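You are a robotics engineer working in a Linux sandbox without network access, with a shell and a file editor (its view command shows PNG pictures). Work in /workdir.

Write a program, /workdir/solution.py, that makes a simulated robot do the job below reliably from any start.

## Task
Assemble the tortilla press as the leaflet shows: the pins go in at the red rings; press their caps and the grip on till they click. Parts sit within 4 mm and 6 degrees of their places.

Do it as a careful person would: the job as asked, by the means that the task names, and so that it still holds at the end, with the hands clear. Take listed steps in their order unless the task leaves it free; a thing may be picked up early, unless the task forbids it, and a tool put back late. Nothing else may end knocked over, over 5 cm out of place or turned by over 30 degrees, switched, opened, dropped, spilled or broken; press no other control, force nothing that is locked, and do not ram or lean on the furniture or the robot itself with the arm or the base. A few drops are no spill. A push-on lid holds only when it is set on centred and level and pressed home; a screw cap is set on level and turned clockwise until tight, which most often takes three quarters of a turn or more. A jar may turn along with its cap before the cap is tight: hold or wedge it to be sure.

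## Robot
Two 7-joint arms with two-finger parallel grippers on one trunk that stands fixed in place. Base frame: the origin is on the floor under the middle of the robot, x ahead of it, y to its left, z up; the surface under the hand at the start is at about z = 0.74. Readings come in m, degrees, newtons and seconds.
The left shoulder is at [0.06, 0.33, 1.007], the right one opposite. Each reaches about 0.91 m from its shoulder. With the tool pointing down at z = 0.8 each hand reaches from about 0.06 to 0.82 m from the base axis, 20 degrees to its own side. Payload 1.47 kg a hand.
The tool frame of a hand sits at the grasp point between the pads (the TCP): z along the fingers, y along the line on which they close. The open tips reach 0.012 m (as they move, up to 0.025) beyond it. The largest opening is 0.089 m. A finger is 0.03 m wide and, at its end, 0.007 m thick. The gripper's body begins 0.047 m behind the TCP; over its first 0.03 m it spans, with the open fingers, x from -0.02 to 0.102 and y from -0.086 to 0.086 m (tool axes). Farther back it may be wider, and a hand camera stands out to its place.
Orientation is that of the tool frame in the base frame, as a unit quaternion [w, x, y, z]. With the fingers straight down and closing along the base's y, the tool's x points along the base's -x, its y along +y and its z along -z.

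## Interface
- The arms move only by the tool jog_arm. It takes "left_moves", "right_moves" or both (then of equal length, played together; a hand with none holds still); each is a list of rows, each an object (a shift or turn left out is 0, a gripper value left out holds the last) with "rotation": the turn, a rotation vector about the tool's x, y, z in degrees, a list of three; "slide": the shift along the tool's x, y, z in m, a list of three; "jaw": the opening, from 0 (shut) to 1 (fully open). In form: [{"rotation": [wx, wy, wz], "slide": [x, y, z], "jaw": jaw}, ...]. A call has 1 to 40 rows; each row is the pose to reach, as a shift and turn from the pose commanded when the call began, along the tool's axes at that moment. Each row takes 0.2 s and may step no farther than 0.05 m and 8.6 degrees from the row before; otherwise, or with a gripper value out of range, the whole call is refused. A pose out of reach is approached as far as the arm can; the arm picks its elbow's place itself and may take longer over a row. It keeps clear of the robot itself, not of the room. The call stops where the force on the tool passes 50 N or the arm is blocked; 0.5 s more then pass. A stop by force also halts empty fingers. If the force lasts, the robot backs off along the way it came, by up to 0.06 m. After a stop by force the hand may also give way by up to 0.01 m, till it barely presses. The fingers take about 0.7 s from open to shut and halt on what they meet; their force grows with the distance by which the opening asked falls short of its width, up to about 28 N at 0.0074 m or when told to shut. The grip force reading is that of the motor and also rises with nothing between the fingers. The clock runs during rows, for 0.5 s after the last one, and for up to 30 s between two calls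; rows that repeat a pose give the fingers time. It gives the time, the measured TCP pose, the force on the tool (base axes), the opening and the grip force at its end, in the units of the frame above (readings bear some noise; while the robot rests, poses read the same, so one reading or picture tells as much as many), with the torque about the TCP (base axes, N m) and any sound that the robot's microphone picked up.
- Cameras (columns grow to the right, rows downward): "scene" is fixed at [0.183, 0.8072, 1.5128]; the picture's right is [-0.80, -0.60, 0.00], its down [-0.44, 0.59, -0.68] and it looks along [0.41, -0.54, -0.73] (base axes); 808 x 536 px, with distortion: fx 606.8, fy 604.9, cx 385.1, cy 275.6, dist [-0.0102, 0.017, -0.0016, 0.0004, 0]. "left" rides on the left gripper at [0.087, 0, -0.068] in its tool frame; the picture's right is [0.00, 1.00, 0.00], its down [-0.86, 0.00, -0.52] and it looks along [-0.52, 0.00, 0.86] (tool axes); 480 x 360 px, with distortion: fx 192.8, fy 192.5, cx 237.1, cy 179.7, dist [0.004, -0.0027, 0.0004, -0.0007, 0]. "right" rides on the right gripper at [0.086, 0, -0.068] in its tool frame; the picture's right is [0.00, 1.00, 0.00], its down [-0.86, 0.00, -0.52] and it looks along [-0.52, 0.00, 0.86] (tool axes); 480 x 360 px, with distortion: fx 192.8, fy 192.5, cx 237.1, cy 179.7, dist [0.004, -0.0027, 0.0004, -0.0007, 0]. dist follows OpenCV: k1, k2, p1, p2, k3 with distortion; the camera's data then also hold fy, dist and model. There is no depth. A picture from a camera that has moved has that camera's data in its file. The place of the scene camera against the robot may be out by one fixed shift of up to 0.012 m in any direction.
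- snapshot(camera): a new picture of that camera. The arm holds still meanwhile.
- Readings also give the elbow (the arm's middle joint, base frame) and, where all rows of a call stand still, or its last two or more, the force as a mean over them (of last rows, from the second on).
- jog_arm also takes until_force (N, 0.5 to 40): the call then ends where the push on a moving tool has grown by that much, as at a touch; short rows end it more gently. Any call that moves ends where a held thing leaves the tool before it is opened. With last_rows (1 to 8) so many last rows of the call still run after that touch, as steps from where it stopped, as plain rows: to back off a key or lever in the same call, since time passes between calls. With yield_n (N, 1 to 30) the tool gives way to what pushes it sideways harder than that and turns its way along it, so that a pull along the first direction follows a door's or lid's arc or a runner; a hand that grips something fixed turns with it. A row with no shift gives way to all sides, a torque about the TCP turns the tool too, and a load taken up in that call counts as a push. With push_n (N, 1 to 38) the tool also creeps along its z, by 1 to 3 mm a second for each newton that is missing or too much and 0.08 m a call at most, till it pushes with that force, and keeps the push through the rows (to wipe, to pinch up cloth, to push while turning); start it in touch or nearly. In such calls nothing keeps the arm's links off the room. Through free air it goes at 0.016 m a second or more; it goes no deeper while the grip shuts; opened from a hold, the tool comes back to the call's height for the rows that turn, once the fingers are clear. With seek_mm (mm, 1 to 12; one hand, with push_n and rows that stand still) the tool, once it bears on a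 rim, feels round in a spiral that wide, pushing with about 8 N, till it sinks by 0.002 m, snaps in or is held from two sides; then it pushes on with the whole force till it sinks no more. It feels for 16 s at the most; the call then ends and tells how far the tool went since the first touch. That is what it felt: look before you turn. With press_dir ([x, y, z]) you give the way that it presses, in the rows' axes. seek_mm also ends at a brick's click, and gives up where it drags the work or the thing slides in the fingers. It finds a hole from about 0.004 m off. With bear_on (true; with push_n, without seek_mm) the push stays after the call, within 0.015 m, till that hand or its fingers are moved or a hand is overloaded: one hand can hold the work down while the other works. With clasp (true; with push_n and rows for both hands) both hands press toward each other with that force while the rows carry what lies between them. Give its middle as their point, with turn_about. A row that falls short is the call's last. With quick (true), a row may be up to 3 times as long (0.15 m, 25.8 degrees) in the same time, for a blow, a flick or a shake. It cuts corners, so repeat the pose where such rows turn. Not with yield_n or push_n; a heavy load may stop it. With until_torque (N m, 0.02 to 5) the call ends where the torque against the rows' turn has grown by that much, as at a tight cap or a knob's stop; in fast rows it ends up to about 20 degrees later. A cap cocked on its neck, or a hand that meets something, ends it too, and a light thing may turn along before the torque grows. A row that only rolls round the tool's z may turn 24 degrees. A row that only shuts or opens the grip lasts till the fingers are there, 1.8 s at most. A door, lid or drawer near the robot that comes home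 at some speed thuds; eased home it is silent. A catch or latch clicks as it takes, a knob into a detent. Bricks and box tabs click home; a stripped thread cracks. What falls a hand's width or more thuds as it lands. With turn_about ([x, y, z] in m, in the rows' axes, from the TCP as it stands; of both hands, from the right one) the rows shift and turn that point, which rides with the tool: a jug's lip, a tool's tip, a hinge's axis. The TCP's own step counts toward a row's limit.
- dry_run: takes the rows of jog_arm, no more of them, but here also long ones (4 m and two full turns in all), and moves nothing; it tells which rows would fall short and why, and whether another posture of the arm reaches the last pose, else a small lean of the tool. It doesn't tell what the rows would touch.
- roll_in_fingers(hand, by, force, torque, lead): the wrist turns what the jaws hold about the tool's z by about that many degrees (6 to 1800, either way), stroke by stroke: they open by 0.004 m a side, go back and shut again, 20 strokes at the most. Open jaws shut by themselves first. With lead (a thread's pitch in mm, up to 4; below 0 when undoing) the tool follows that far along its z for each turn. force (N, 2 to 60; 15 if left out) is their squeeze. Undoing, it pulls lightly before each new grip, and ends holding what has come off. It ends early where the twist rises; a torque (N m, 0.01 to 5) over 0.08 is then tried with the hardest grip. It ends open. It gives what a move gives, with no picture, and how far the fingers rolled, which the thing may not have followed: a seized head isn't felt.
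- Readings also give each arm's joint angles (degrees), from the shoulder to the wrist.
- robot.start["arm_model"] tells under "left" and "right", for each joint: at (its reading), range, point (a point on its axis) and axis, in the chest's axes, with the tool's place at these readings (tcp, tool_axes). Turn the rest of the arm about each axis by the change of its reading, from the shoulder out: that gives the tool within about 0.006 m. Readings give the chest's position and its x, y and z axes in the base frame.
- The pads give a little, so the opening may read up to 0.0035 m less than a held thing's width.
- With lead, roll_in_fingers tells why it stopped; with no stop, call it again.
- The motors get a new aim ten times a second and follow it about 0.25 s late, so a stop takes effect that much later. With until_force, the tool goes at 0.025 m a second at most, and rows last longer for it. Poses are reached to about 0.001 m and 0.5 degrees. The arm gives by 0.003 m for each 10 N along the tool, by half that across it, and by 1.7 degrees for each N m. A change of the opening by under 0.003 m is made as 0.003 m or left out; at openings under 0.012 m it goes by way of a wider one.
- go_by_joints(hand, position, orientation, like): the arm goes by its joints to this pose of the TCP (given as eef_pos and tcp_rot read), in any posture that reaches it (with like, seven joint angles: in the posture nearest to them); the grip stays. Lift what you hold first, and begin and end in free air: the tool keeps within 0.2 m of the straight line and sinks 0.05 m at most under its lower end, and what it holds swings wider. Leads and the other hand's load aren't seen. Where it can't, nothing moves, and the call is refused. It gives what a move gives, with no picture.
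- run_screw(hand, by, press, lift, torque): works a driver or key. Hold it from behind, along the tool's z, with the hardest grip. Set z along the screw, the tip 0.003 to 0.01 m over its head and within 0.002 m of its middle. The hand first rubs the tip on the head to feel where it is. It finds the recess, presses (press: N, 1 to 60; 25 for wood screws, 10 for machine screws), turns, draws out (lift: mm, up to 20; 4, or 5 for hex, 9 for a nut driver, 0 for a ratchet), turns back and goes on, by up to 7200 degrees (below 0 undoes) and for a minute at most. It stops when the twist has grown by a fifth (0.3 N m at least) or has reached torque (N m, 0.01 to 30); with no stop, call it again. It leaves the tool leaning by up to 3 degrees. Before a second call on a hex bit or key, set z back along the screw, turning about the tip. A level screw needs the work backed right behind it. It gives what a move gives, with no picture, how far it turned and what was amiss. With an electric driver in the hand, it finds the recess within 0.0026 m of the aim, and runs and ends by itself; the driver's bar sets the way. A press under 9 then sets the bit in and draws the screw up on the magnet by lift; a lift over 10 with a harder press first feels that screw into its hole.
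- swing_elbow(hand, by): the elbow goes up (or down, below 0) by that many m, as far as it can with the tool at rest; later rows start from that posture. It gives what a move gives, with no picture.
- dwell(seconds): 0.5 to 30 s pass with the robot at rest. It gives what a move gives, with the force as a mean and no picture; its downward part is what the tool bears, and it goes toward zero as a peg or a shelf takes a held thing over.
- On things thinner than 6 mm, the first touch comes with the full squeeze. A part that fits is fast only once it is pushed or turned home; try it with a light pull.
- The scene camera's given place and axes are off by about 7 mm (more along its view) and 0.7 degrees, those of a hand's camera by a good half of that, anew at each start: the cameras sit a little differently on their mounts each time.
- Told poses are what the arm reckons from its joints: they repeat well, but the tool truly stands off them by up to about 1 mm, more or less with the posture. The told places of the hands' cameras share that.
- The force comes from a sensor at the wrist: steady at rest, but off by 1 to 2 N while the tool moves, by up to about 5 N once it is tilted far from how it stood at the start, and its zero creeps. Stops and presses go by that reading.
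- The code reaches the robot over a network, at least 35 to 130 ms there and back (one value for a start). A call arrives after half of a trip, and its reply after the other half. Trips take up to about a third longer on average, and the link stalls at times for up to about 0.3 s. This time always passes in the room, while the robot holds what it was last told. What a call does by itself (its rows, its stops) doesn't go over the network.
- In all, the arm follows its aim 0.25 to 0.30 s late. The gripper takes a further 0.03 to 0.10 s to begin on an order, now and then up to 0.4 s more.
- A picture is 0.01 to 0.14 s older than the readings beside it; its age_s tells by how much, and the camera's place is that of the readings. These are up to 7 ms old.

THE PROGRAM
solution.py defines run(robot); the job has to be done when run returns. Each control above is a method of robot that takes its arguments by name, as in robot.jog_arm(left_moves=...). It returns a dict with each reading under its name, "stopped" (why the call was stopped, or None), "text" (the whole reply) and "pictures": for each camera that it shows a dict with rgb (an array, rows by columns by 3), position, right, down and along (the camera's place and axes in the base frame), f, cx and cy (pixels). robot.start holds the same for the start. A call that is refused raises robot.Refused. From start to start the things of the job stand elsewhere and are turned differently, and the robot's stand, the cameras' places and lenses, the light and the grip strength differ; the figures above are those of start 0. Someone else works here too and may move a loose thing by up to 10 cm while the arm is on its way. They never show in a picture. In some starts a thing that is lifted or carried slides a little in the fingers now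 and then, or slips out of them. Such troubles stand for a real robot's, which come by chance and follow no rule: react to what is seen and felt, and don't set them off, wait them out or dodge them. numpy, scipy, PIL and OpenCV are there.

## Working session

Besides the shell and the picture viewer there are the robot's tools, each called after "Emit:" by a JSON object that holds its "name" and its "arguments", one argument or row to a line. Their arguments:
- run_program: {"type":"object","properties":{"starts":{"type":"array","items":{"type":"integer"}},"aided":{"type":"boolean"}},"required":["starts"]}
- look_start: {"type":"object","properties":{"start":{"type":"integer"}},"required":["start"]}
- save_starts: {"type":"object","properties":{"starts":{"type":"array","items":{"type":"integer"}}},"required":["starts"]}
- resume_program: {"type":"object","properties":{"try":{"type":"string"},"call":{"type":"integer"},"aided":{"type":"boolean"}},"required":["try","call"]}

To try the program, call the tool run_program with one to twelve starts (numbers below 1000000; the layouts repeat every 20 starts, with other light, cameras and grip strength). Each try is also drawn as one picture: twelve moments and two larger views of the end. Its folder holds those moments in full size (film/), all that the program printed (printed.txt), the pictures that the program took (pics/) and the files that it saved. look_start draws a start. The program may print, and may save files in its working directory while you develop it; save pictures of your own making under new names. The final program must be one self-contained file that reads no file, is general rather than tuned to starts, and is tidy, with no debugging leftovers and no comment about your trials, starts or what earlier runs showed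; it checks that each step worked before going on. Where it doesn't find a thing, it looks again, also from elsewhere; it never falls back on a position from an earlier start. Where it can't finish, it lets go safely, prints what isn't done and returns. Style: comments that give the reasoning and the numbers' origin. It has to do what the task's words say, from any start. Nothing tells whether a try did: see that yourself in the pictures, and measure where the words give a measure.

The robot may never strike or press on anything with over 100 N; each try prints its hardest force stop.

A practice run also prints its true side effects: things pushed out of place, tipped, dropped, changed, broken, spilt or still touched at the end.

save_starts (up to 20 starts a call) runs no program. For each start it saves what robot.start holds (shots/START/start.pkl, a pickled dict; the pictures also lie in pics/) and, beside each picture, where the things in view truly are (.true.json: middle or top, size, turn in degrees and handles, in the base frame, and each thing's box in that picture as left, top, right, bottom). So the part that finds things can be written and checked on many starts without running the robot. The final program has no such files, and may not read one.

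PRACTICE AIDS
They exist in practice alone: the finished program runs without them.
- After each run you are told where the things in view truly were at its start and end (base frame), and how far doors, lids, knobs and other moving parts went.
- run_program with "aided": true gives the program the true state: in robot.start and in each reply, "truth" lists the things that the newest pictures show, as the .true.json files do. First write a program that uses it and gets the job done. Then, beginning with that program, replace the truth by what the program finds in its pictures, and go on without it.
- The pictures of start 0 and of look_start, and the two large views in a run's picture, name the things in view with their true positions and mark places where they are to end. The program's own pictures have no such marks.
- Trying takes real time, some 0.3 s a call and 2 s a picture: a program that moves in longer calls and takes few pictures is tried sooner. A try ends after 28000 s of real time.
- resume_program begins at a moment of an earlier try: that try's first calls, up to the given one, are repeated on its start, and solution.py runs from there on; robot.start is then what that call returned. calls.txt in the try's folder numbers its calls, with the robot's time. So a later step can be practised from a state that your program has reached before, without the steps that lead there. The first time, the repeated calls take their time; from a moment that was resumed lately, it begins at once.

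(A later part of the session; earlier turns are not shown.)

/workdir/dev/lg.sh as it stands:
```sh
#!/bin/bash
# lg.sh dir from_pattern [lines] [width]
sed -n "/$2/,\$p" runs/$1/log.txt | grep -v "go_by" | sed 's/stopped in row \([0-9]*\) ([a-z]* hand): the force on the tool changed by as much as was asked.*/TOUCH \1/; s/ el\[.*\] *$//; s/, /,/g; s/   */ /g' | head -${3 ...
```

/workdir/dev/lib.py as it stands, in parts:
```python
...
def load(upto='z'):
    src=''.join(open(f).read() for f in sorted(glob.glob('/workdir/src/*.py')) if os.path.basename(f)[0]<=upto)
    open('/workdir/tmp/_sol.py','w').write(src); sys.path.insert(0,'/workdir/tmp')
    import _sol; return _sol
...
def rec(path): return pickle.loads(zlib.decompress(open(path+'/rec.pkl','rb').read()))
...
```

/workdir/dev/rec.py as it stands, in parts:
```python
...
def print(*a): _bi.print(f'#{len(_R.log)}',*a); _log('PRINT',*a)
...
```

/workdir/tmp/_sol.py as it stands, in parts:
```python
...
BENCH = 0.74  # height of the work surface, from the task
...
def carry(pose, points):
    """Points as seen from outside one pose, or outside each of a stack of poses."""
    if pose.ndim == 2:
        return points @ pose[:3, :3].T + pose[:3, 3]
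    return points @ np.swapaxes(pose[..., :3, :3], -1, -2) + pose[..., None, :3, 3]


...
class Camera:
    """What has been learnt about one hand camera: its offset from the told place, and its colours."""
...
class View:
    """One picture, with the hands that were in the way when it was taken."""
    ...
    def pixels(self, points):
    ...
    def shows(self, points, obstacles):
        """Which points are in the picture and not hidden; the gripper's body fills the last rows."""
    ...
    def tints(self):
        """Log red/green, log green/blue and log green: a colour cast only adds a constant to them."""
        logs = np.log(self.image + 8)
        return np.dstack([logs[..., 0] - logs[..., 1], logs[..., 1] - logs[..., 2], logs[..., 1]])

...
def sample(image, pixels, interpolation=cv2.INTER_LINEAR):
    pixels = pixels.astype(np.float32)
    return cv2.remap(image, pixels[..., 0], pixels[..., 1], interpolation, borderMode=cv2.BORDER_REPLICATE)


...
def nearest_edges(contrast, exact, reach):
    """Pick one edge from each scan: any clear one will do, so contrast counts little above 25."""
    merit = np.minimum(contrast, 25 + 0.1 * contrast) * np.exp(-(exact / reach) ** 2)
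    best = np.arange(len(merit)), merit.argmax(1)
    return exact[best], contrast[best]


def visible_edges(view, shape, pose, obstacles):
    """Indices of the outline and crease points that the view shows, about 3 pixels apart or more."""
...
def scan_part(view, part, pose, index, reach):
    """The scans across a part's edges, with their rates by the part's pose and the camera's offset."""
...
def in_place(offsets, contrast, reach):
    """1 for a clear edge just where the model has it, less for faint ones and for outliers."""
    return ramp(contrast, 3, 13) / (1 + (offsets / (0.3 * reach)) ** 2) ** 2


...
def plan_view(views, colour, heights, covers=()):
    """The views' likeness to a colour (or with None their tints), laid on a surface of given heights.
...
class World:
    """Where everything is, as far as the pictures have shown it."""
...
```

View /workdir/tmp/b.png

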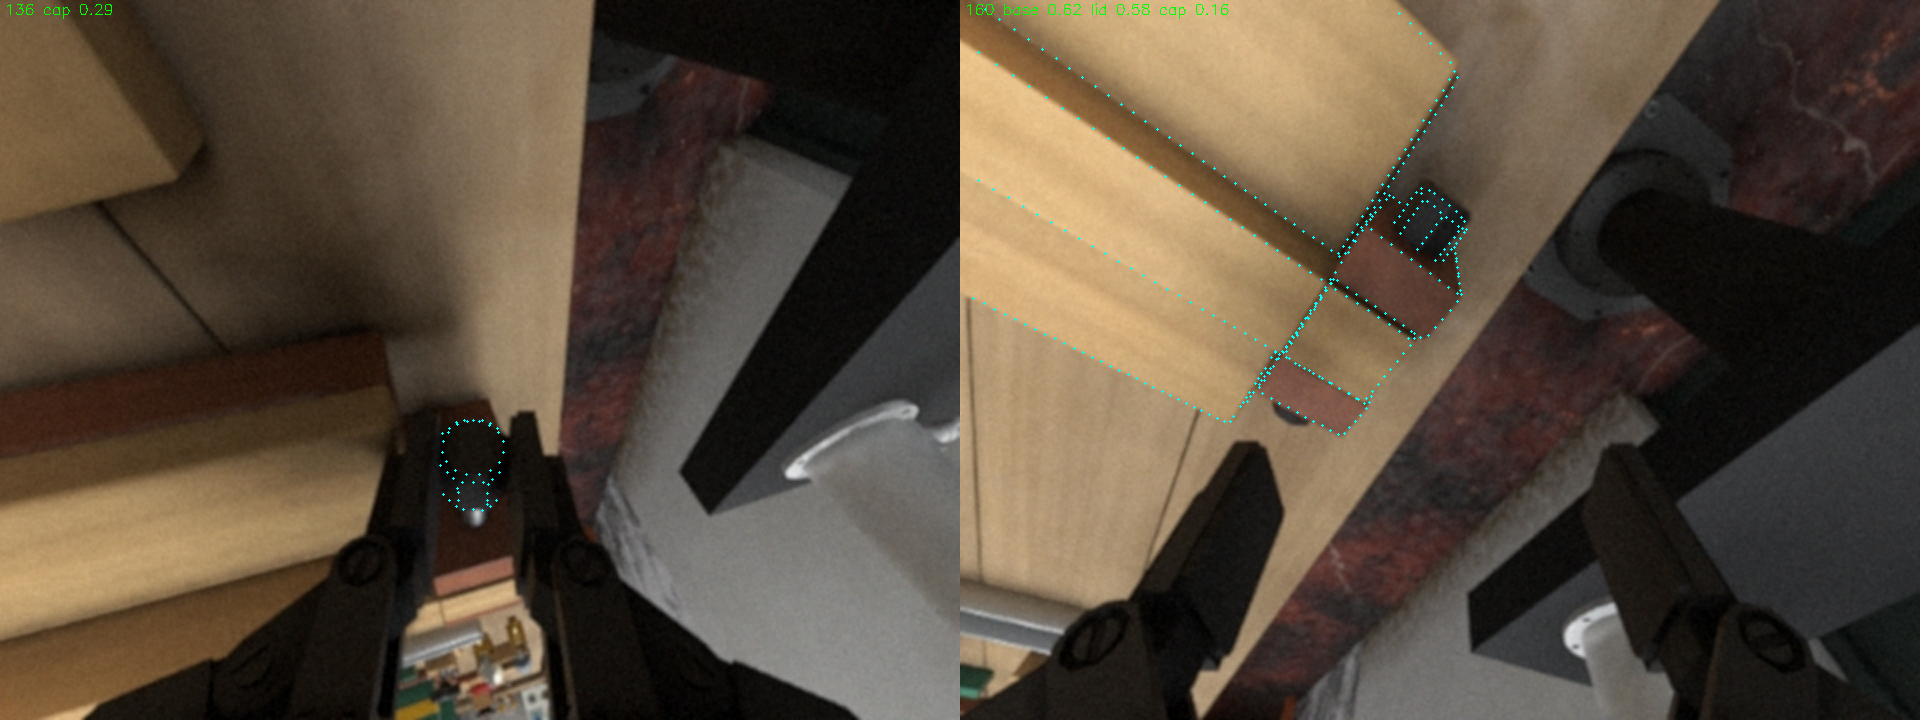

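View /workdir/tmp/a.png

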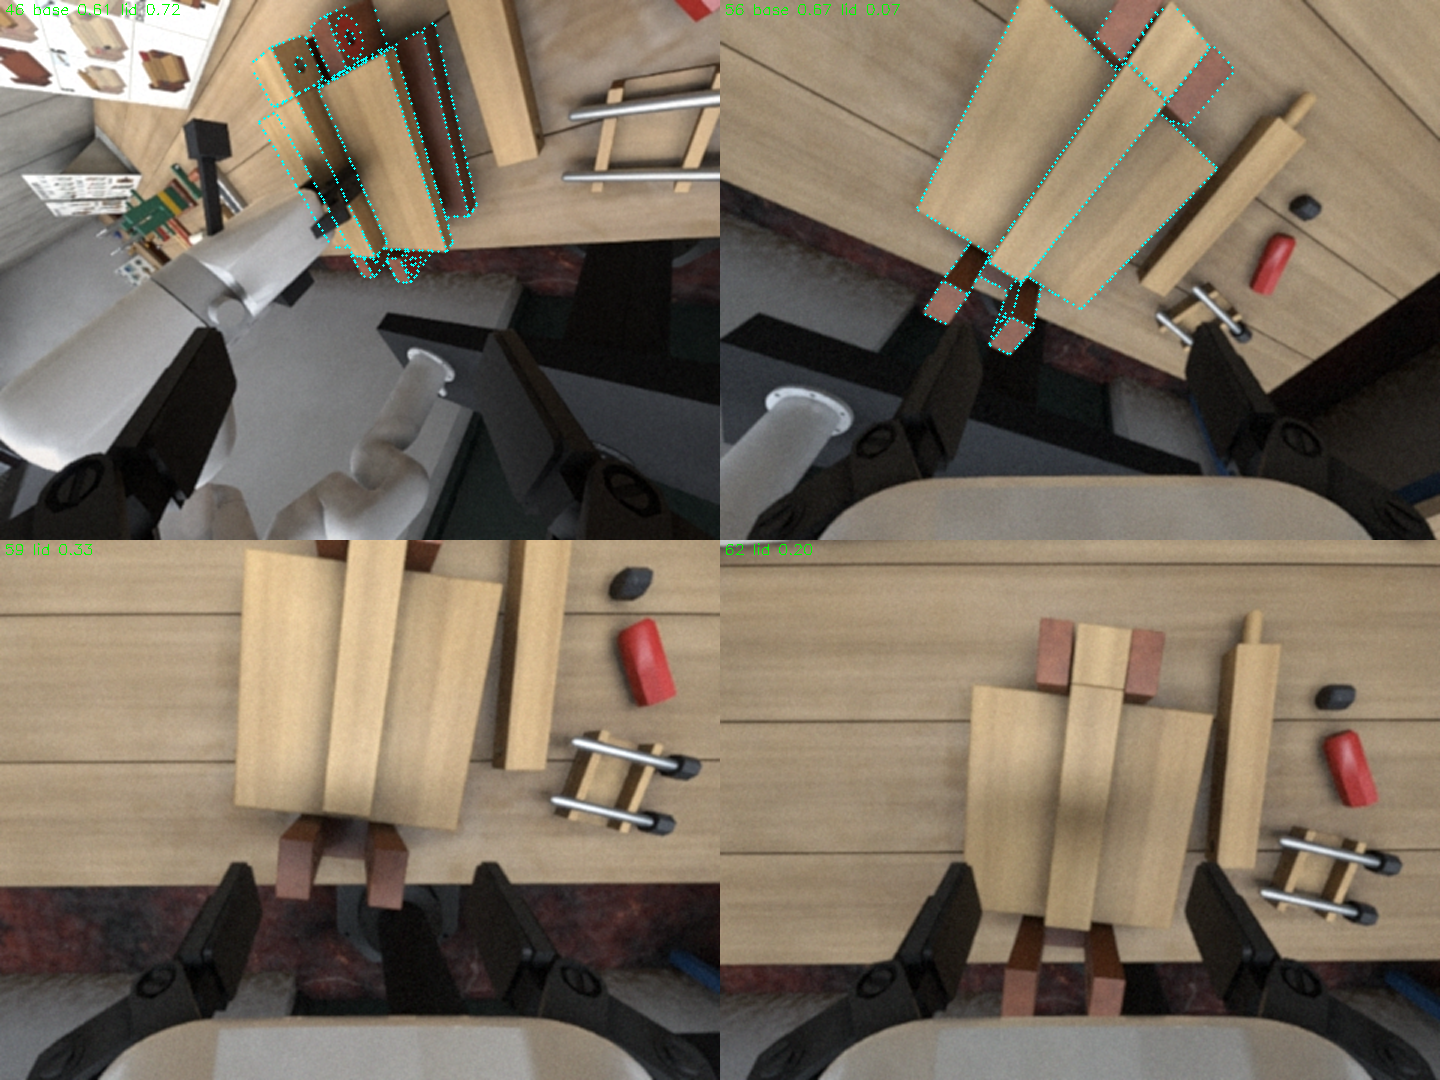

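```bash
cd /workdir && cat > dev/t10.py <<'EOF'
import sys; sys.path.insert(0,'dev')
from lib import *
S=load('h'); globals().update({k:v for k,v in vars(S).items() if not k.startswith('__')})
np.set_printoptions(precision=2,suppress=True,linewidth=200)
run=sys.argv[1]; name=sys.argv[2]
s,log=rec('runs/'+run); fits=pickle.load(open(f'runs/{run}/fits.pkl','rb')); st=pickle.load(open(f'runs/{run}/state0.pkl','rb')); w=World()
part={p.name:p for p in w.parts}[name]
print({h:c[1] for h,c in st['cams'].items()})
seen=set()
for m,ns,offs,pn,score,T,g in fits:
    if pn!=name: continue
    for n,off in zip(ns,offs):
        if n==0 or n in seen: continue
        nm,k,r=log[n-1]; c=k['camera']; cam=Camera(); cam.offset=off; cam.wood=st['cams'][c][1]
        v=View(r['pictures'][c],cam,0.089)
        i=visible_edges(v,part.shape,T,[])
        if len(i)<10: continue
        sc,rates,_=scan_part(v,part,T,i,3); e=in_place(*nearest_edges(*sc,3),3).mean()
        if e<0.4: continue
        seen.add(n)
        ins=carry(T,part.kind.inside); ins=ins[v.shows(ins,[])]
        t=np.median(sample(v.tints,v.pixels(ins)[None])[0],0)
        tt,ok=plan_view([v],None,BENCH); tt=tt[ok&(st['bare']>10)]
        b=np.median(tt,0) if len(tt)>50 else np.zeros(3)
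        print(n,c,f'{score:.2f} e{e:.2f}','part-wood',t-cam.wood,'bench-wood',b-cam.wood,len(tt),'mean',v.tints.mean((0,1)))
EOF
python dev/t10.py 010_start22 lid; python dev/t10.py 010_start28 lid | head -14
```

```text
{'left': array([0.12, 0.19, 5.01], dtype=float32), 'right': array([0.15, 0.21, 5.01], dtype=float32)}
6 left 0.52 e0.59 part-wood [0.01 0.06 0.13] bench-wood [-0.   -0.    0.04] 26173 mean [0.09 0.1  4.73]
25 right 0.52 e0.52 part-wood [ 0.11  0.19 -0.25] bench-wood [0.   0.01 0.07] 32630 mean [0.14 0.13 4.49]
9 left 0.65 e0.74 part-wood [0.01 0.04 0.11] bench-wood [-0.   -0.01 -0.02] 26542 mean [0.11 0.12 4.54]
12 left 0.65 e0.75 part-wood [0.01 0.06 0.15] bench-wood [-0.   -0.    0.02] 32633 mean [0.11 0.1  4.47]
34 left 0.71 e0.66 part-wood [ 0.02  0.08 -0.07] bench-wood [ 0.01  0.02 -0.08] 15807 mean [0.14 0.18 4.76]
44 right 0.63 e0.63 part-wood [ 0.03  0.1  -0.31] bench-wood [-0.01 -0.    0.04] 37726 mean [0.08 0.09 4.46]
46 right 0.72 e0.66 part-wood [ 0.03  0.09 -0.29] bench-wood [-0.02 -0.02  0.1 ] 37724 mean [0.08 0.09 4.49]
56 left 0.06 e0.64 part-wood [0.   0.03 0.08] bench-wood [-0.01 -0.01 -0.02] 24564 mean [0.1  0.13 4.49]
59 left 0.33 e0.62 part-wood [0.   0.03 0.3 ] bench-wood [-0.01 -0.01  0.06] 21704 mean [0.12 0.13 4.65]
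62 left 0.20 e0.55 part-wood [ 0.    0.03 -0.01] bench-wood [-0.   -0.01 -0.02] 29341 mean [0.12 0.16 4.72]
{'left': array([0.19, 0.3 , 5.07], dtype=float32), 'right': array([0.2 , 0.29, 4.94], dtype=float32)}
6 left 0.67 e0.79 part-wood [-0.02  0.03  0.26] bench-wood [-0.01 -0.01  0.08] 21396 mean [0.15 0.2  4.91]
9 left 0.66 e0.67 part-wood [-0.    0.05  0.27] bench-wood [-0.   -0.01  0.06] 25272 mean [0.16 0.22 4.78]
12 left 0.66 e0.80 part-wood [-0.    0.04  0.2 ] bench-wood [ 0.    0.   -0.06] 28504 mean [0.16 0.2  4.7 ]
24 right 0.66 e0.55 part-wood [0.02 0.03 0.11] bench-wood [-0.    0.01  0.07] 29746 mean [0.19 0.22 4.55]
32 left 0.72 e0.73 part-wood [0.01 0.07 0.01] bench-wood [ 0.    0.01 -0.01] 14344 mean [0.16 0.26 4.87]
42 right 0.68 e0.65 part-wood [ 0.03  0.11 -0.15] bench-wood [0.   0.02 0.16] 50119 mean [0.15 0.22 4.77]
44 right 0.70 e0.69 part-wood [ 0.03  0.11 -0.21] bench-wood [0.   0.02 0.1 ] 50127 mean [0.14 0.22 4.74]
55 left 0.83 e0.83 part-wood [0.01 0.05 0.22] bench-wood [-0.01 -0.01  0.08] 13717 mean [0.15 0.2  4.63]
98 right 0.74 e0.68 part-wood [-0.04  0.03  0.43] bench-wood [0.   0.02 0.15] 17489 mean [0.18 0.24 4.71]
151 right 0.73 e0.67 part-wood [0.   0.05 0.28] bench-wood [0.   0.01 0.02] 14249 mean [0.18 0.26 4.57]
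180 left 0.74 e0.64 part-wood [0.02 0.06 0.12] bench-wood [-0.01 -0.01  0.1 ] 22819 mean [0.15 0.2  4.63]
230 left 0.48 e0.57 part-wood [0.01 0.05 0.13] bench-wood [-0.01 -0.02  0.12] 16864 mean [0.16 0.22 4.66]
285 left 0.57 e0.40 part-wood [0.03 0.07 0.08] bench-wood [-0.01 -0.02  0.14] 15871 mean [0.16 0.24 4.78]Traceback (most recent call last):
  File "/workdir/dev/t10.py", line 22, in <module>
    t=np.median(sample(v.tints,v.pixels(ins)[None])[0],0)
                ~~~~~~^^^^^^^^^^^^^^^^^^^^^^^^^^^^^
  File "/workdir/tmp/_sol.py", line 474, in sample
    return cv2.remap(image, pixels[..., 0], pixels[..., 1], interpolation, borderMode=cv2.BORDER_REPLICATE)
           ~~~~~~~~~^^^^^^^^^^^^^^^^^^^^^^^^^^^^^^^^^^^^^^^^^^^^^^^^^^^^^^^^^^^^^^^^^^^^^^^^^^^^^^^^^^^^^^^
cv2.error: OpenCV(4.12.0) /io/opencv/modules/imgproc/src/imgwarp.cpp:1703: error: (-215:Assertion failed) !_map1.empty() in function 'remap'
```

```bash
cd /workdir && grep -n "snap" runs/010_start25/log.txt | head -6; python - <<'EOF'
import pickle,numpy as np
for m,ns,offs,pn,score,T,g in pickle.load(open('runs/010_start25/fits.pkl','rb')):
    if m<30 and pn in('base','lid'): print(m,ns,pn,round(score,2),(T[:3,3]*1000).round(),round(np.degrees(np.arctan2(T[1,0],T[0,0]))))
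print({h:(c[0][:3,3]*1000,c[1]) for h,c in pickle.load(open('runs/010_start25/state0.pkl','rb'))['cams'].items()})
EOF
grep "^5 \|^5:" tmp/layouts.txt; head -3 tmp/layouts.txt; ls runs/010_start25
```

```text
5:  # 7 snap left
7:  # 10 snap left
9:  # 13 snap left
13:  # 19 snap right
16:  # 23 snap right
18:  # 26 snap right
26 [0, 0, 7, 10, 13, 19, 23, 26] base 0.09 [638. 292. 740.] 131
26 [0, 0, 7, 10, 13, 19, 23, 26] base 0.09 [597. 277. 740.] 120
26 [0, 0, 7, 10, 13, 19, 23, 26] base 0.09 [688. 307. 740.] -90
26 [0, 0, 7, 10, 13, 19, 23, 26] base 0.07 [671. 269. 740.] 14
26 [0, 0, 7, 10, 13, 19, 23, 26] base 0.12 [623. 262. 740.] -99
26 [0, 0, 7, 10, 13, 19, 23, 26] base 0.07 [561. 255. 740.] -75
26 [0, 0, 7, 10, 13, 19, 23, 26] base 0.06 [714. 320. 740.] -80
26 [0, 0, 7, 10, 13, 19, 23, 26] base 0.07 [702. 276. 740.] -164
26 [0, 0, 7, 10, 13, 19, 23, 26] lid 0.06 [751. 127. 740.] -127
26 [0, 0, 7, 10, 13, 19, 23, 26] lid 0.08 [731.  97. 740.] -43
26 [0, 0, 7, 10, 13, 19, 23, 26] lid 0.07 [727. 155. 740.] 104
26 [0, 0, 7, 10, 13, 19, 23, 26] lid 0.05 [749.  68. 740.] 66
26 [0, 0, 7, 10, 13, 19, 23, 26] lid 0.04 [704. 127. 740.] -62
26 [0, 0, 7, 10, 13, 19, 23, 26] lid 0.08 [788. 153. 740.] 161
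26 [0, 0, 7, 10, 13, 19, 23, 26] lid 0.07 [717.  76. 740.] -111
26 [0, 0, 7, 10, 13, 19, 23, 26] lid 0.06 [770.  86. 740.] 118
26 [0, 0, 7, 10, 13, 19, 23, 26] base 0.1 [643. 293. 740.] 127
26 [0, 0, 7, 10, 13, 19, 23, 26] base 0.11 [602. 280. 740.] -61
26 [0, 0, 7, 10, 13, 19, 23, 26] base 0.11 [691. 317. 740.] -89
26 [0, 0, 7, 10, 13, 19, 23, 26] base 0.07 [681. 268. 740.] -69
26 [0, 0, 7, 10, 13, 19, 23, 26] base 0.06 [558. 254. 740.] -74
26 [0, 0, 7, 10, 13, 19, 23, 26] base 0.09 [634. 259. 740.] -101
26 [0, 0, 7, 10, 13, 19, 23, 26] base 0.05 [720. 323. 740.] 100
26 [0, 0, 7, 10, 13, 19, 23, 26] base 0.07 [705. 282. 740.] -156
{'left': (array([-3.8598873 ,  4.06582019, -2.19986252]), array([0.21774264, 0.32037514, 5.000106  ], dtype=float32)), 'right': (array([0.90880839, 6.25758188, 1.15954683]), array([0.20414898, 0.29909688, 4.945961  ], dtype=float32))}
--- 0 [0.4547, 0.2541, 1.0607] [0.4366, -0.154, 1.0094] [0.183  0.8072 1.5128] (536, 808, 3) (360, 480, 3) 192.8
   end cap [0.538, -0.118, 0.751] [0.021, 0.021, 0.02] -14.0 90
   end cap [0.556, -0.019, 0.751] [0.021, 0.021, 0.02] 39.0 90
calls.txt
film
film.png
fits.pkl
log.txt
pics
printed.txt
rec.pkl
solution.py
state0.pkl
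```

```bash
cd /workdir && python dev/show.py runs/010_start25 1.2 3 7r 10r 13r 19r 23r 26r; grep -A10 "^--- 5 " tmp/layouts.txt | cut -c1-120
```

```text
--- 5 [0.4463, 0.2879, 1.0432] [0.4867, -0.1163, 0.9983] [0.2242 0.8487 1.5015] (536, 808, 3) (360, 480, 3) 192.8
   end cap [0.645, 0.006, 0.751] [0.021, 0.021, 0.02] 42.0 90
   end cap [0.662, -0.075, 0.751] [0.021, 0.021, 0.02] 3.0 90
   hinge pin [0.498, 0.012, 0.76] [0.021, 0.021, 0.116] -95.0 90
   hinge pin [0.552, 0.008, 0.76] [0.021, 0.021, 0.116] -95.0 90
   lever grip [0.803, 0.012, 0.752] [0.025, 0.025, 0.07] -114.0 90
   pin rest [0.525, 0.015, 0.75] [0.06, 0.084, 0.021] -95.0 0
   press base [0.608, 0.303, 0.796] [0.19, 0.274, 0.111] -80.0 0
   press lever [0.749, 0.113, 0.754] [0.036, 0.028, 0.223] -94.0 90
   press lid [0.574, 0.57, 0.763] [0.19, 0.23, 0.047] 1.0 0
--- 6 [0.3666, 0.1386, 1.0778] [0.3685, -0.1328, 1.0853] [0.1495 0.8784 1.39  ] (536, 808, 3) (360, 480, 3) 192.8
```

View /workdir/tmp/a.png

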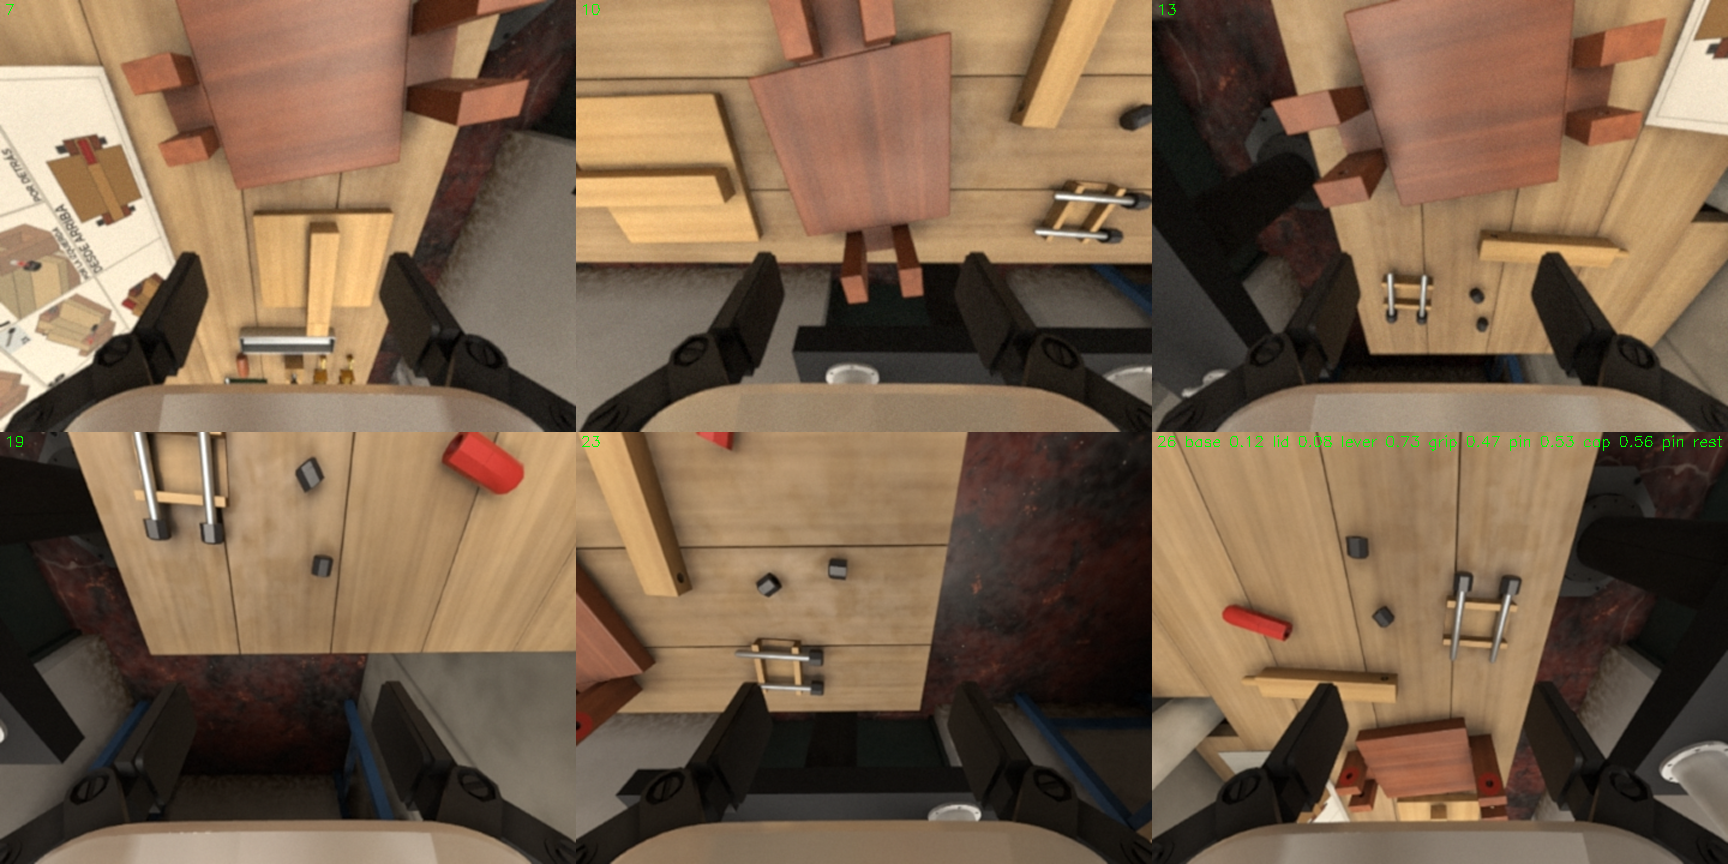

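```bash
cd /workdir && python - <<'EOF'
import pickle,numpy as np,cv2
ims=[]
for s in (20,21,22,23,25,26,28,30):
    st=pickle.load(open(f'runs/010_start{s}/state0.pkl','rb'))
    ims.append(np.dstack([(st['inland']>0)*120,(st['bare']>0)*200,st['inland']]).astype(np.uint8)[::-1,::-1])
cv2.imwrite('tmp/b.png',cv2.resize(np.vstack([np.hstack(ims[:4]),np.hstack(ims[4:])]),None,fx=.6,fy=.6))
EOF
grep -n "SURVEY" runs/010_start23/log.txt; grep -A10 "^--- 3 " tmp/layouts.txt | grep lever; dev/lg.sh 010_start23 "^STEP lever$" 62 150 | grep -v "jog"
```

```text
17:SURVEY base[583, 74, 740]/-91 lid[567, 359, 739]/-112 lever? grip[597, -59, 752]/8 pin[477, -240, 760]/92 pin[531, -237, 760]/93 cap[704, -270, 750]/83 cap[732, -209, 750]/117
   lever grip [0.597, -0.058, 0.752] [0.025, 0.025, 0.07] -82.0 90
   press lever [0.674, -0.118, 0.754] [0.036, 0.028, 0.223] -94.0 90
STEP lever
 LOCATE lever
 # 180 snap left
 # 183 snap left
 # 186 snap left
 # 192 snap right
 # 195 snap right
 # 198 snap right
 PLAN lever right [656.4,-117.3,769.8] 176/0 -> [549.5,74.3,847.5] -1/0 final
 PICK lever
 # 202 snap right
 fit lever 0.39 [-0.6,9.8,-0.2] [-0.0,-0.0,0.0]
 fit lever 0.81 [0.4,6.9,-0.4] [-0.0,-0.0,178.3]
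 # 212 snap left
 fit base 0.70 [0.5,0.8,-0.3] [0.1,-0.1,0.2]
 fit base 0.69 [0.4,0.7,-0.1] [0.0,-0.0,0.3]
 fit lever 0.54 [0.9,-0.6,-0.1] [-0.2,-0.3,-0.2]
 fit lever 0.55 [1.2,-0.8,-0.4] [-0.3,-0.3,-0.2]
 sight [46.1,1.5,0.3]
 GUIDE [46.1,1.5,0.3]
 short 5.8
 # 214 snap left
 fit base 0.67 [-0.0,-0.2,-0.5] [-0.1,-0.0,0.1]
 fit base 0.67 [-0.1,-0.1,-0.1] [0.0,-0.0,0.2]
 fit lever 0.45 [-0.0,0.4,0.4] [-0.4,0.0,-0.0]
 fit lever 0.45 [-0.1,0.5,0.6] [-0.8,0.0,-0.2]
 sight [6.4,1.1,0.2]
 short 0.5
 EXAMINE [0.5,0.2,0.3]
 # 224 snap left
 fit base 0.72 [-0.6,-0.6,-0.1] [-0.1,0.1,-0.0]
 fit base 0.72 [-0.5,-0.6,-0.1] [-0.0,0.0,-0.0]
 fit lid 0.71 [-1.2,0.3,-0.2] [0.0,0.0,-0.0]
 fit lid 0.71 [-1.2,0.3,-0.3] [0.1,-0.0,-0.0]
 fit lever 0.60 [0.5,-0.7,-0.5] [0.1,-0.1,-0.0]
 fit lever 0.42 [-0.9,-0.2,-0.8] [-1.7,1.9,0.0]
DONE lever [-0.5 0.8 0.1]
STEP lever's pin
```

View /workdir/tmp/b.png

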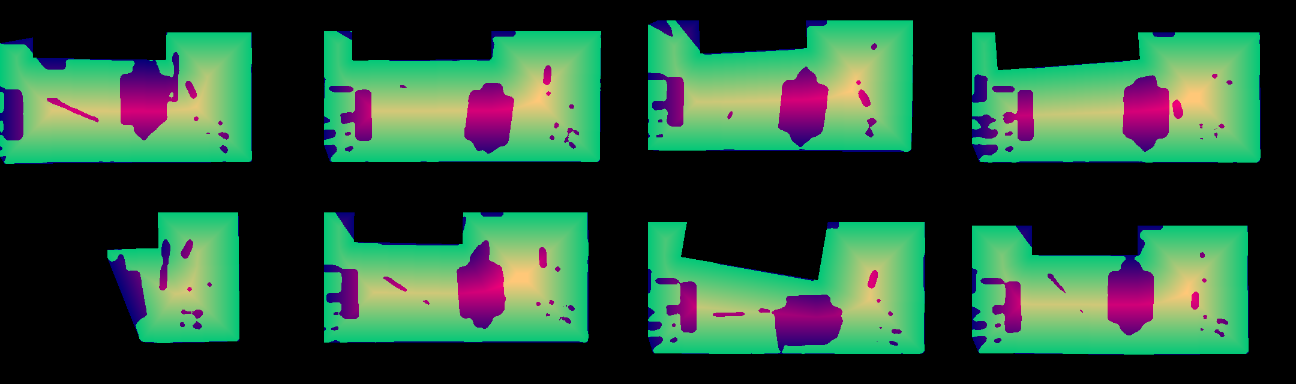

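```bash
cd /workdir && python - <<'EOF'
import pickle,numpy as np
for m,ns,offs,pn,score,T,g in pickle.load(open('runs/010_start23/fits.pkl','rb')):
    if m<205 and pn=='lever' and score>0.2: print(m,ns,pn,round(score,2),(T[:3,3]*1000).round(),round(np.degrees(np.arctan2(T[1,0],T[0,0]))))
EOF
python dev/show.py runs/010_start23 1.3 3 195 202 224; grep -n "def apart" -A8 src/a_geometry.py
```

```text
24 [0, 0, 6, 9, 12, 18, 21, 24] lever 0.26 [ 671. -117.  740.] -94
24 [0, 0, 6, 9, 12, 18, 21, 24] lever 0.3 [430. 760. 740.] 0
24 [0, 0, 6, 9, 12, 18, 21, 24] lever 0.25 [496. 734. 740.] -7
24 [0, 0, 6, 9, 12, 18, 21, 24] lever 0.24 [ 686. -119.  740.] -94
24 [0, 0, 6, 9, 12, 18, 21, 24] lever 0.37 [491. 699. 740.] -1
24 [0, 0, 6, 9, 12, 18, 21, 24] lever 0.22 [494. 776. 740.] 6
24 [0, 0, 6, 9, 12, 18, 21, 24] lever 0.33 [ 664. -118.  740.] -94
24 [0, 0, 6, 9, 12, 18, 21, 24] lever 0.23 [449. 763. 740.] -5
24 [0, 0, 6, 9, 12, 18, 21, 24] lever 0.25 [495. 737. 740.] -7
24 [0, 0, 6, 9, 12, 18, 21, 24] lever 0.37 [491. 701. 740.] -1
24 [0, 0, 6, 9, 12, 18, 21, 24] lever 0.25 [ 622. -115.  740.] -94
198 [180, 183, 186, 192, 195, 198] lever 0.25 [494. 738. 740.] -7
198 [180, 183, 186, 192, 195, 198] lever 0.58 [ 659. -118.  740.] 86
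198 [180, 183, 186, 192, 195, 198] lever 0.27 [490. 707. 740.] -1
202 [202] lever 0.39 [ 650. -117.  739.] 86
202 [202] lever 0.81 [ 659. -118.  740.] 86
82:def apart(a, b):
83-    """Distance and angle between two poses."""
84-    step = untwist(inv(a) @ b)
85-    return norm(step[:3]), np.degrees(norm(step[3:]))
86-
87-
88-def between(a, b, share):
89-    return a @ twist(share * untwist(inv(a) @ b))
90-
```

View /workdir/tmp/a.png

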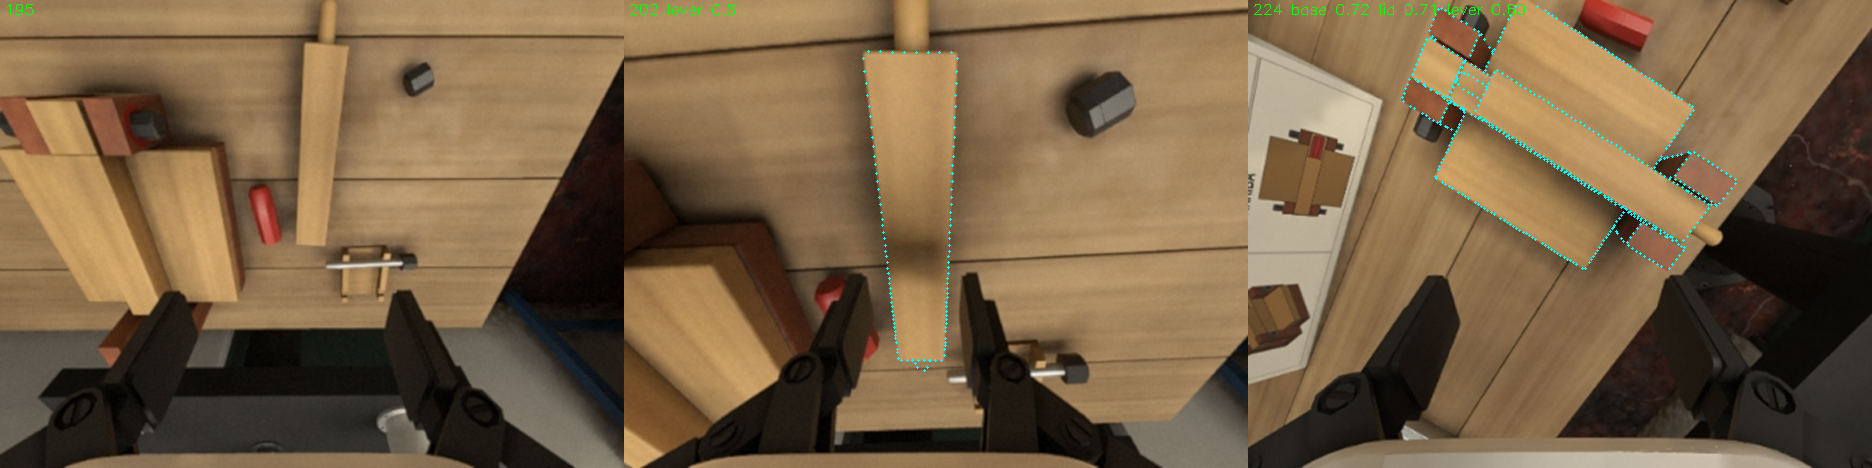

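```bash
cd /workdir && nproc; dev/lg.sh 010_start20 "^STEP lid's pin$" 75 130 | grep -v "fit base\|dry" | awk 'NR>8' | head -56
```

```text
2
 # 59 t142 jog L [432.3,-154.6,782.9] 86/15 w21.3 F[-0.59,0.24,-0.44]
 # 60 t148 jog 10.0 L [431.9,-154.9,908.1] 86/15 w21.3 F[-0.49,0.43,-1.1] 
 # 62 t152 jog L [741.4,15.6,908.1] 95/33 w21.3 F[-1.1,-0.39,-1.94]
 # 63 t157 jog 10.0 L [741.6,14.6,814.3] 95/33 w21.3 F[-1.23,-0.56,-1.93] 
 # 65 t164 jog R [391.0,-166.5,937.1] 78/31 w88.9 F[0.58,0.3,-0.62]
 # 66 t167 jog R [388.0,-57.1,917.7] 30/40 w88.9 F[0.6,0.64,-0.8]
 # 67 t170 jog 10.0 R [388.1,-56.7,863.3] 30/40 w88.9 F[0.38,0.41,-0.8] 
 # 68 snap right
 sight [123.1,1.9,0.4]
 GUIDE [123.1,1.9,0.4]
 # 69 snap left
 fit pin 0.61 [-1.7,0.1,2.0] [0.0,-2.9,0.0]
 fit pin 0.66 [-2.8,0.1,2.6] [0.0,-2.8,0.0]
 line_up [-0.0,-0.0,0.0]
 # 70 t174 jog 6.0 L [742.0,41.7,815.9] 94/32 w21.3 F[-1.1,-0.8,-1.7] TOUCH 14
 short 98.8
 # 71 snap right
 sight [99.8,2.6,0.5]
 # 72 t176 jog 10.0 L [743.1,19.4,814.9] 94/32 w21.3 F[-1.18,-0.65,-1.94] 
 # 73 snap left
 fit pin 0.63 [-0.6,0.0,0.1] [0.0,1.6,0.0]
 fit pin 0.59 [-1.1,-0.0,0.7] [0.0,0.3,0.0]
 line_up [-1.6,0.1,-0.4]
 # 74 t179 jog 6.0 L [740.8,43.2,812.9] 94/32 w21.3 F[-1.2,-0.6,-2.0] TOUCH 14
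 short 98.4
 # 75 snap right
 sight [99.1,3.6,0.5]
 # 76 t181 jog 10.0 L [741.1,19.4,812.3] 94/33 w21.3 F[-1.15,-0.42,-2.04] 
 # 77 snap left
 fit pin 0.62 [-0.1,-0.0,-0.1] [0.0,0.9,0.0]
 fit pin 0.66 [1.3,0.0,-1.7] [0.0,3.9,0.0]
 line_up [-1.6,0.1,0.1]
 # 78 t185 jog 6.0 L [744.7,43.5,815.5] 95/33 w21.3 F[-1.3,-0.7,-1.6] TOUCH 14
 short 98.5
 # 79 snap right
 sight [103.7,4.4,1.3]
 # 80 t187 jog 10.0 L [745.3,25.1,813.3] 95/33 w21.3 F[-1.38,-0.69,-1.92] 
 # 81 snap left
 fit pin 0.61 [0.0,0.0,0.2] [0.0,-0.7,0.0]
 fit pin 0.65 [0.2,0.1,-0.4] [0.0,1.4,0.0]
 line_up [-2.2,-0.0,-0.5]
 # 82 t190 jog 6.0 L [745.7,46.3,815.3] 96/33 w21.3 F[-1.3,-0.5,-1.6] TOUCH 12
 short 100.8
 # 83 snap right
 sight [101.1,4.1,0.2]
 # 84 t192 jog 10.0 L [746.7,25.0,814.3] 96/33 w21.3 F[-1.44,-0.41,-1.96] 
 # 85 snap left
 fit pin 0.66 [0.2,-0.0,-0.6] [0.0,2.6,0.0]
 fit pin 0.62 [0.0,-0.1,-0.2] [0.0,1.2,-0.0]
 line_up [-2.2,0.1,-0.3]
 # 86 t195 jog 6.0 L [747.2,46.1,811.1] 96/34 w21.3 F[-1.6,-0.3,-1.4] TOUCH 13
 short 100.4
 # 87 snap right
 sight [100.9,3.0,0.6]
PRINT lid's pin: the lid's pin does not go in
```

```bash
cd /workdir && python dev/show.py runs/010_start20 6 3 69@190,170,290,300 69@190,170,290,300r 73@190,170,290,300 && cp tmp/a.png tmp/b.png; python dev/show.py runs/010_start20 1.5 2 68 71r; grep -n "line_up\|short\|PRINT" runs/010_start20/log.txt | awk '{printf "%s %s %s %s; ", $2,$3,$4,$5}' | cut -c1-1500
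```

```text
short 48.0  ; short 1.1  ; line_up [-0.0, -0.0, 0.0]; short 98.8  ; line_up [-1.6, 0.1, -0.4]; short 98.4  ; line_up [-1.6, 0.1, 0.1]; short 98.5  ; line_up [-2.2, -0.0, -0.5]; short 100.8  ; line_up [-2.2, 0.1, -0.3]; short 100.4  ; lid's pin: the lid's; line_up [0.0, 0.0, 0.0]; short 100.3  ; line_up [-2.3, -0.0, -0.7]; short 97.0  ; line_up [-2.5, -0.1, -0.8]; short 100.7  ; line_up [-2.4, -0.2, -0.5]; short 98.9  ; line_up [-2.3, -0.3, -1.0]; short 99.2  ; lid's pin: the lid's; line_up [-2.4, -0.2, -0.8]; short 99.5  ; line_up [-2.7, -0.1, -0.6]; short 88.0  ; short 63.6  ; short 34.8  ; short 29.1  ; short 15.5  ; short 14.0  ; short 17.9  ; lid's pin: the lid's; line_up [0.0, 0.0, 0.0]; short 88.6  ; short 64.7  ; short 28.5  ; short 0.5  ; line_up [-1.1, -0.1, 0.7]; short 17.7  ; short -0.4  ; short 6.1  ; short -1.1  ; line_up [0.5, 0.1, 0.2]; short 88.4  ; short 63.3  ; short 28.3  ; short 0.5  ; line_up [-0.4, -0.1, 0.5]; short 18.5  ; short -0.3  ; grip: the grip is; grip: the grip is; line_up [-0.0, 0.0, -0.0]; short 42.8  ; short 42.5  ; short 34.4  ; short 31.8  ; short 29.4  ; grip: the grip slipped; grip: the grip is; calls 532 real 1479; 
```

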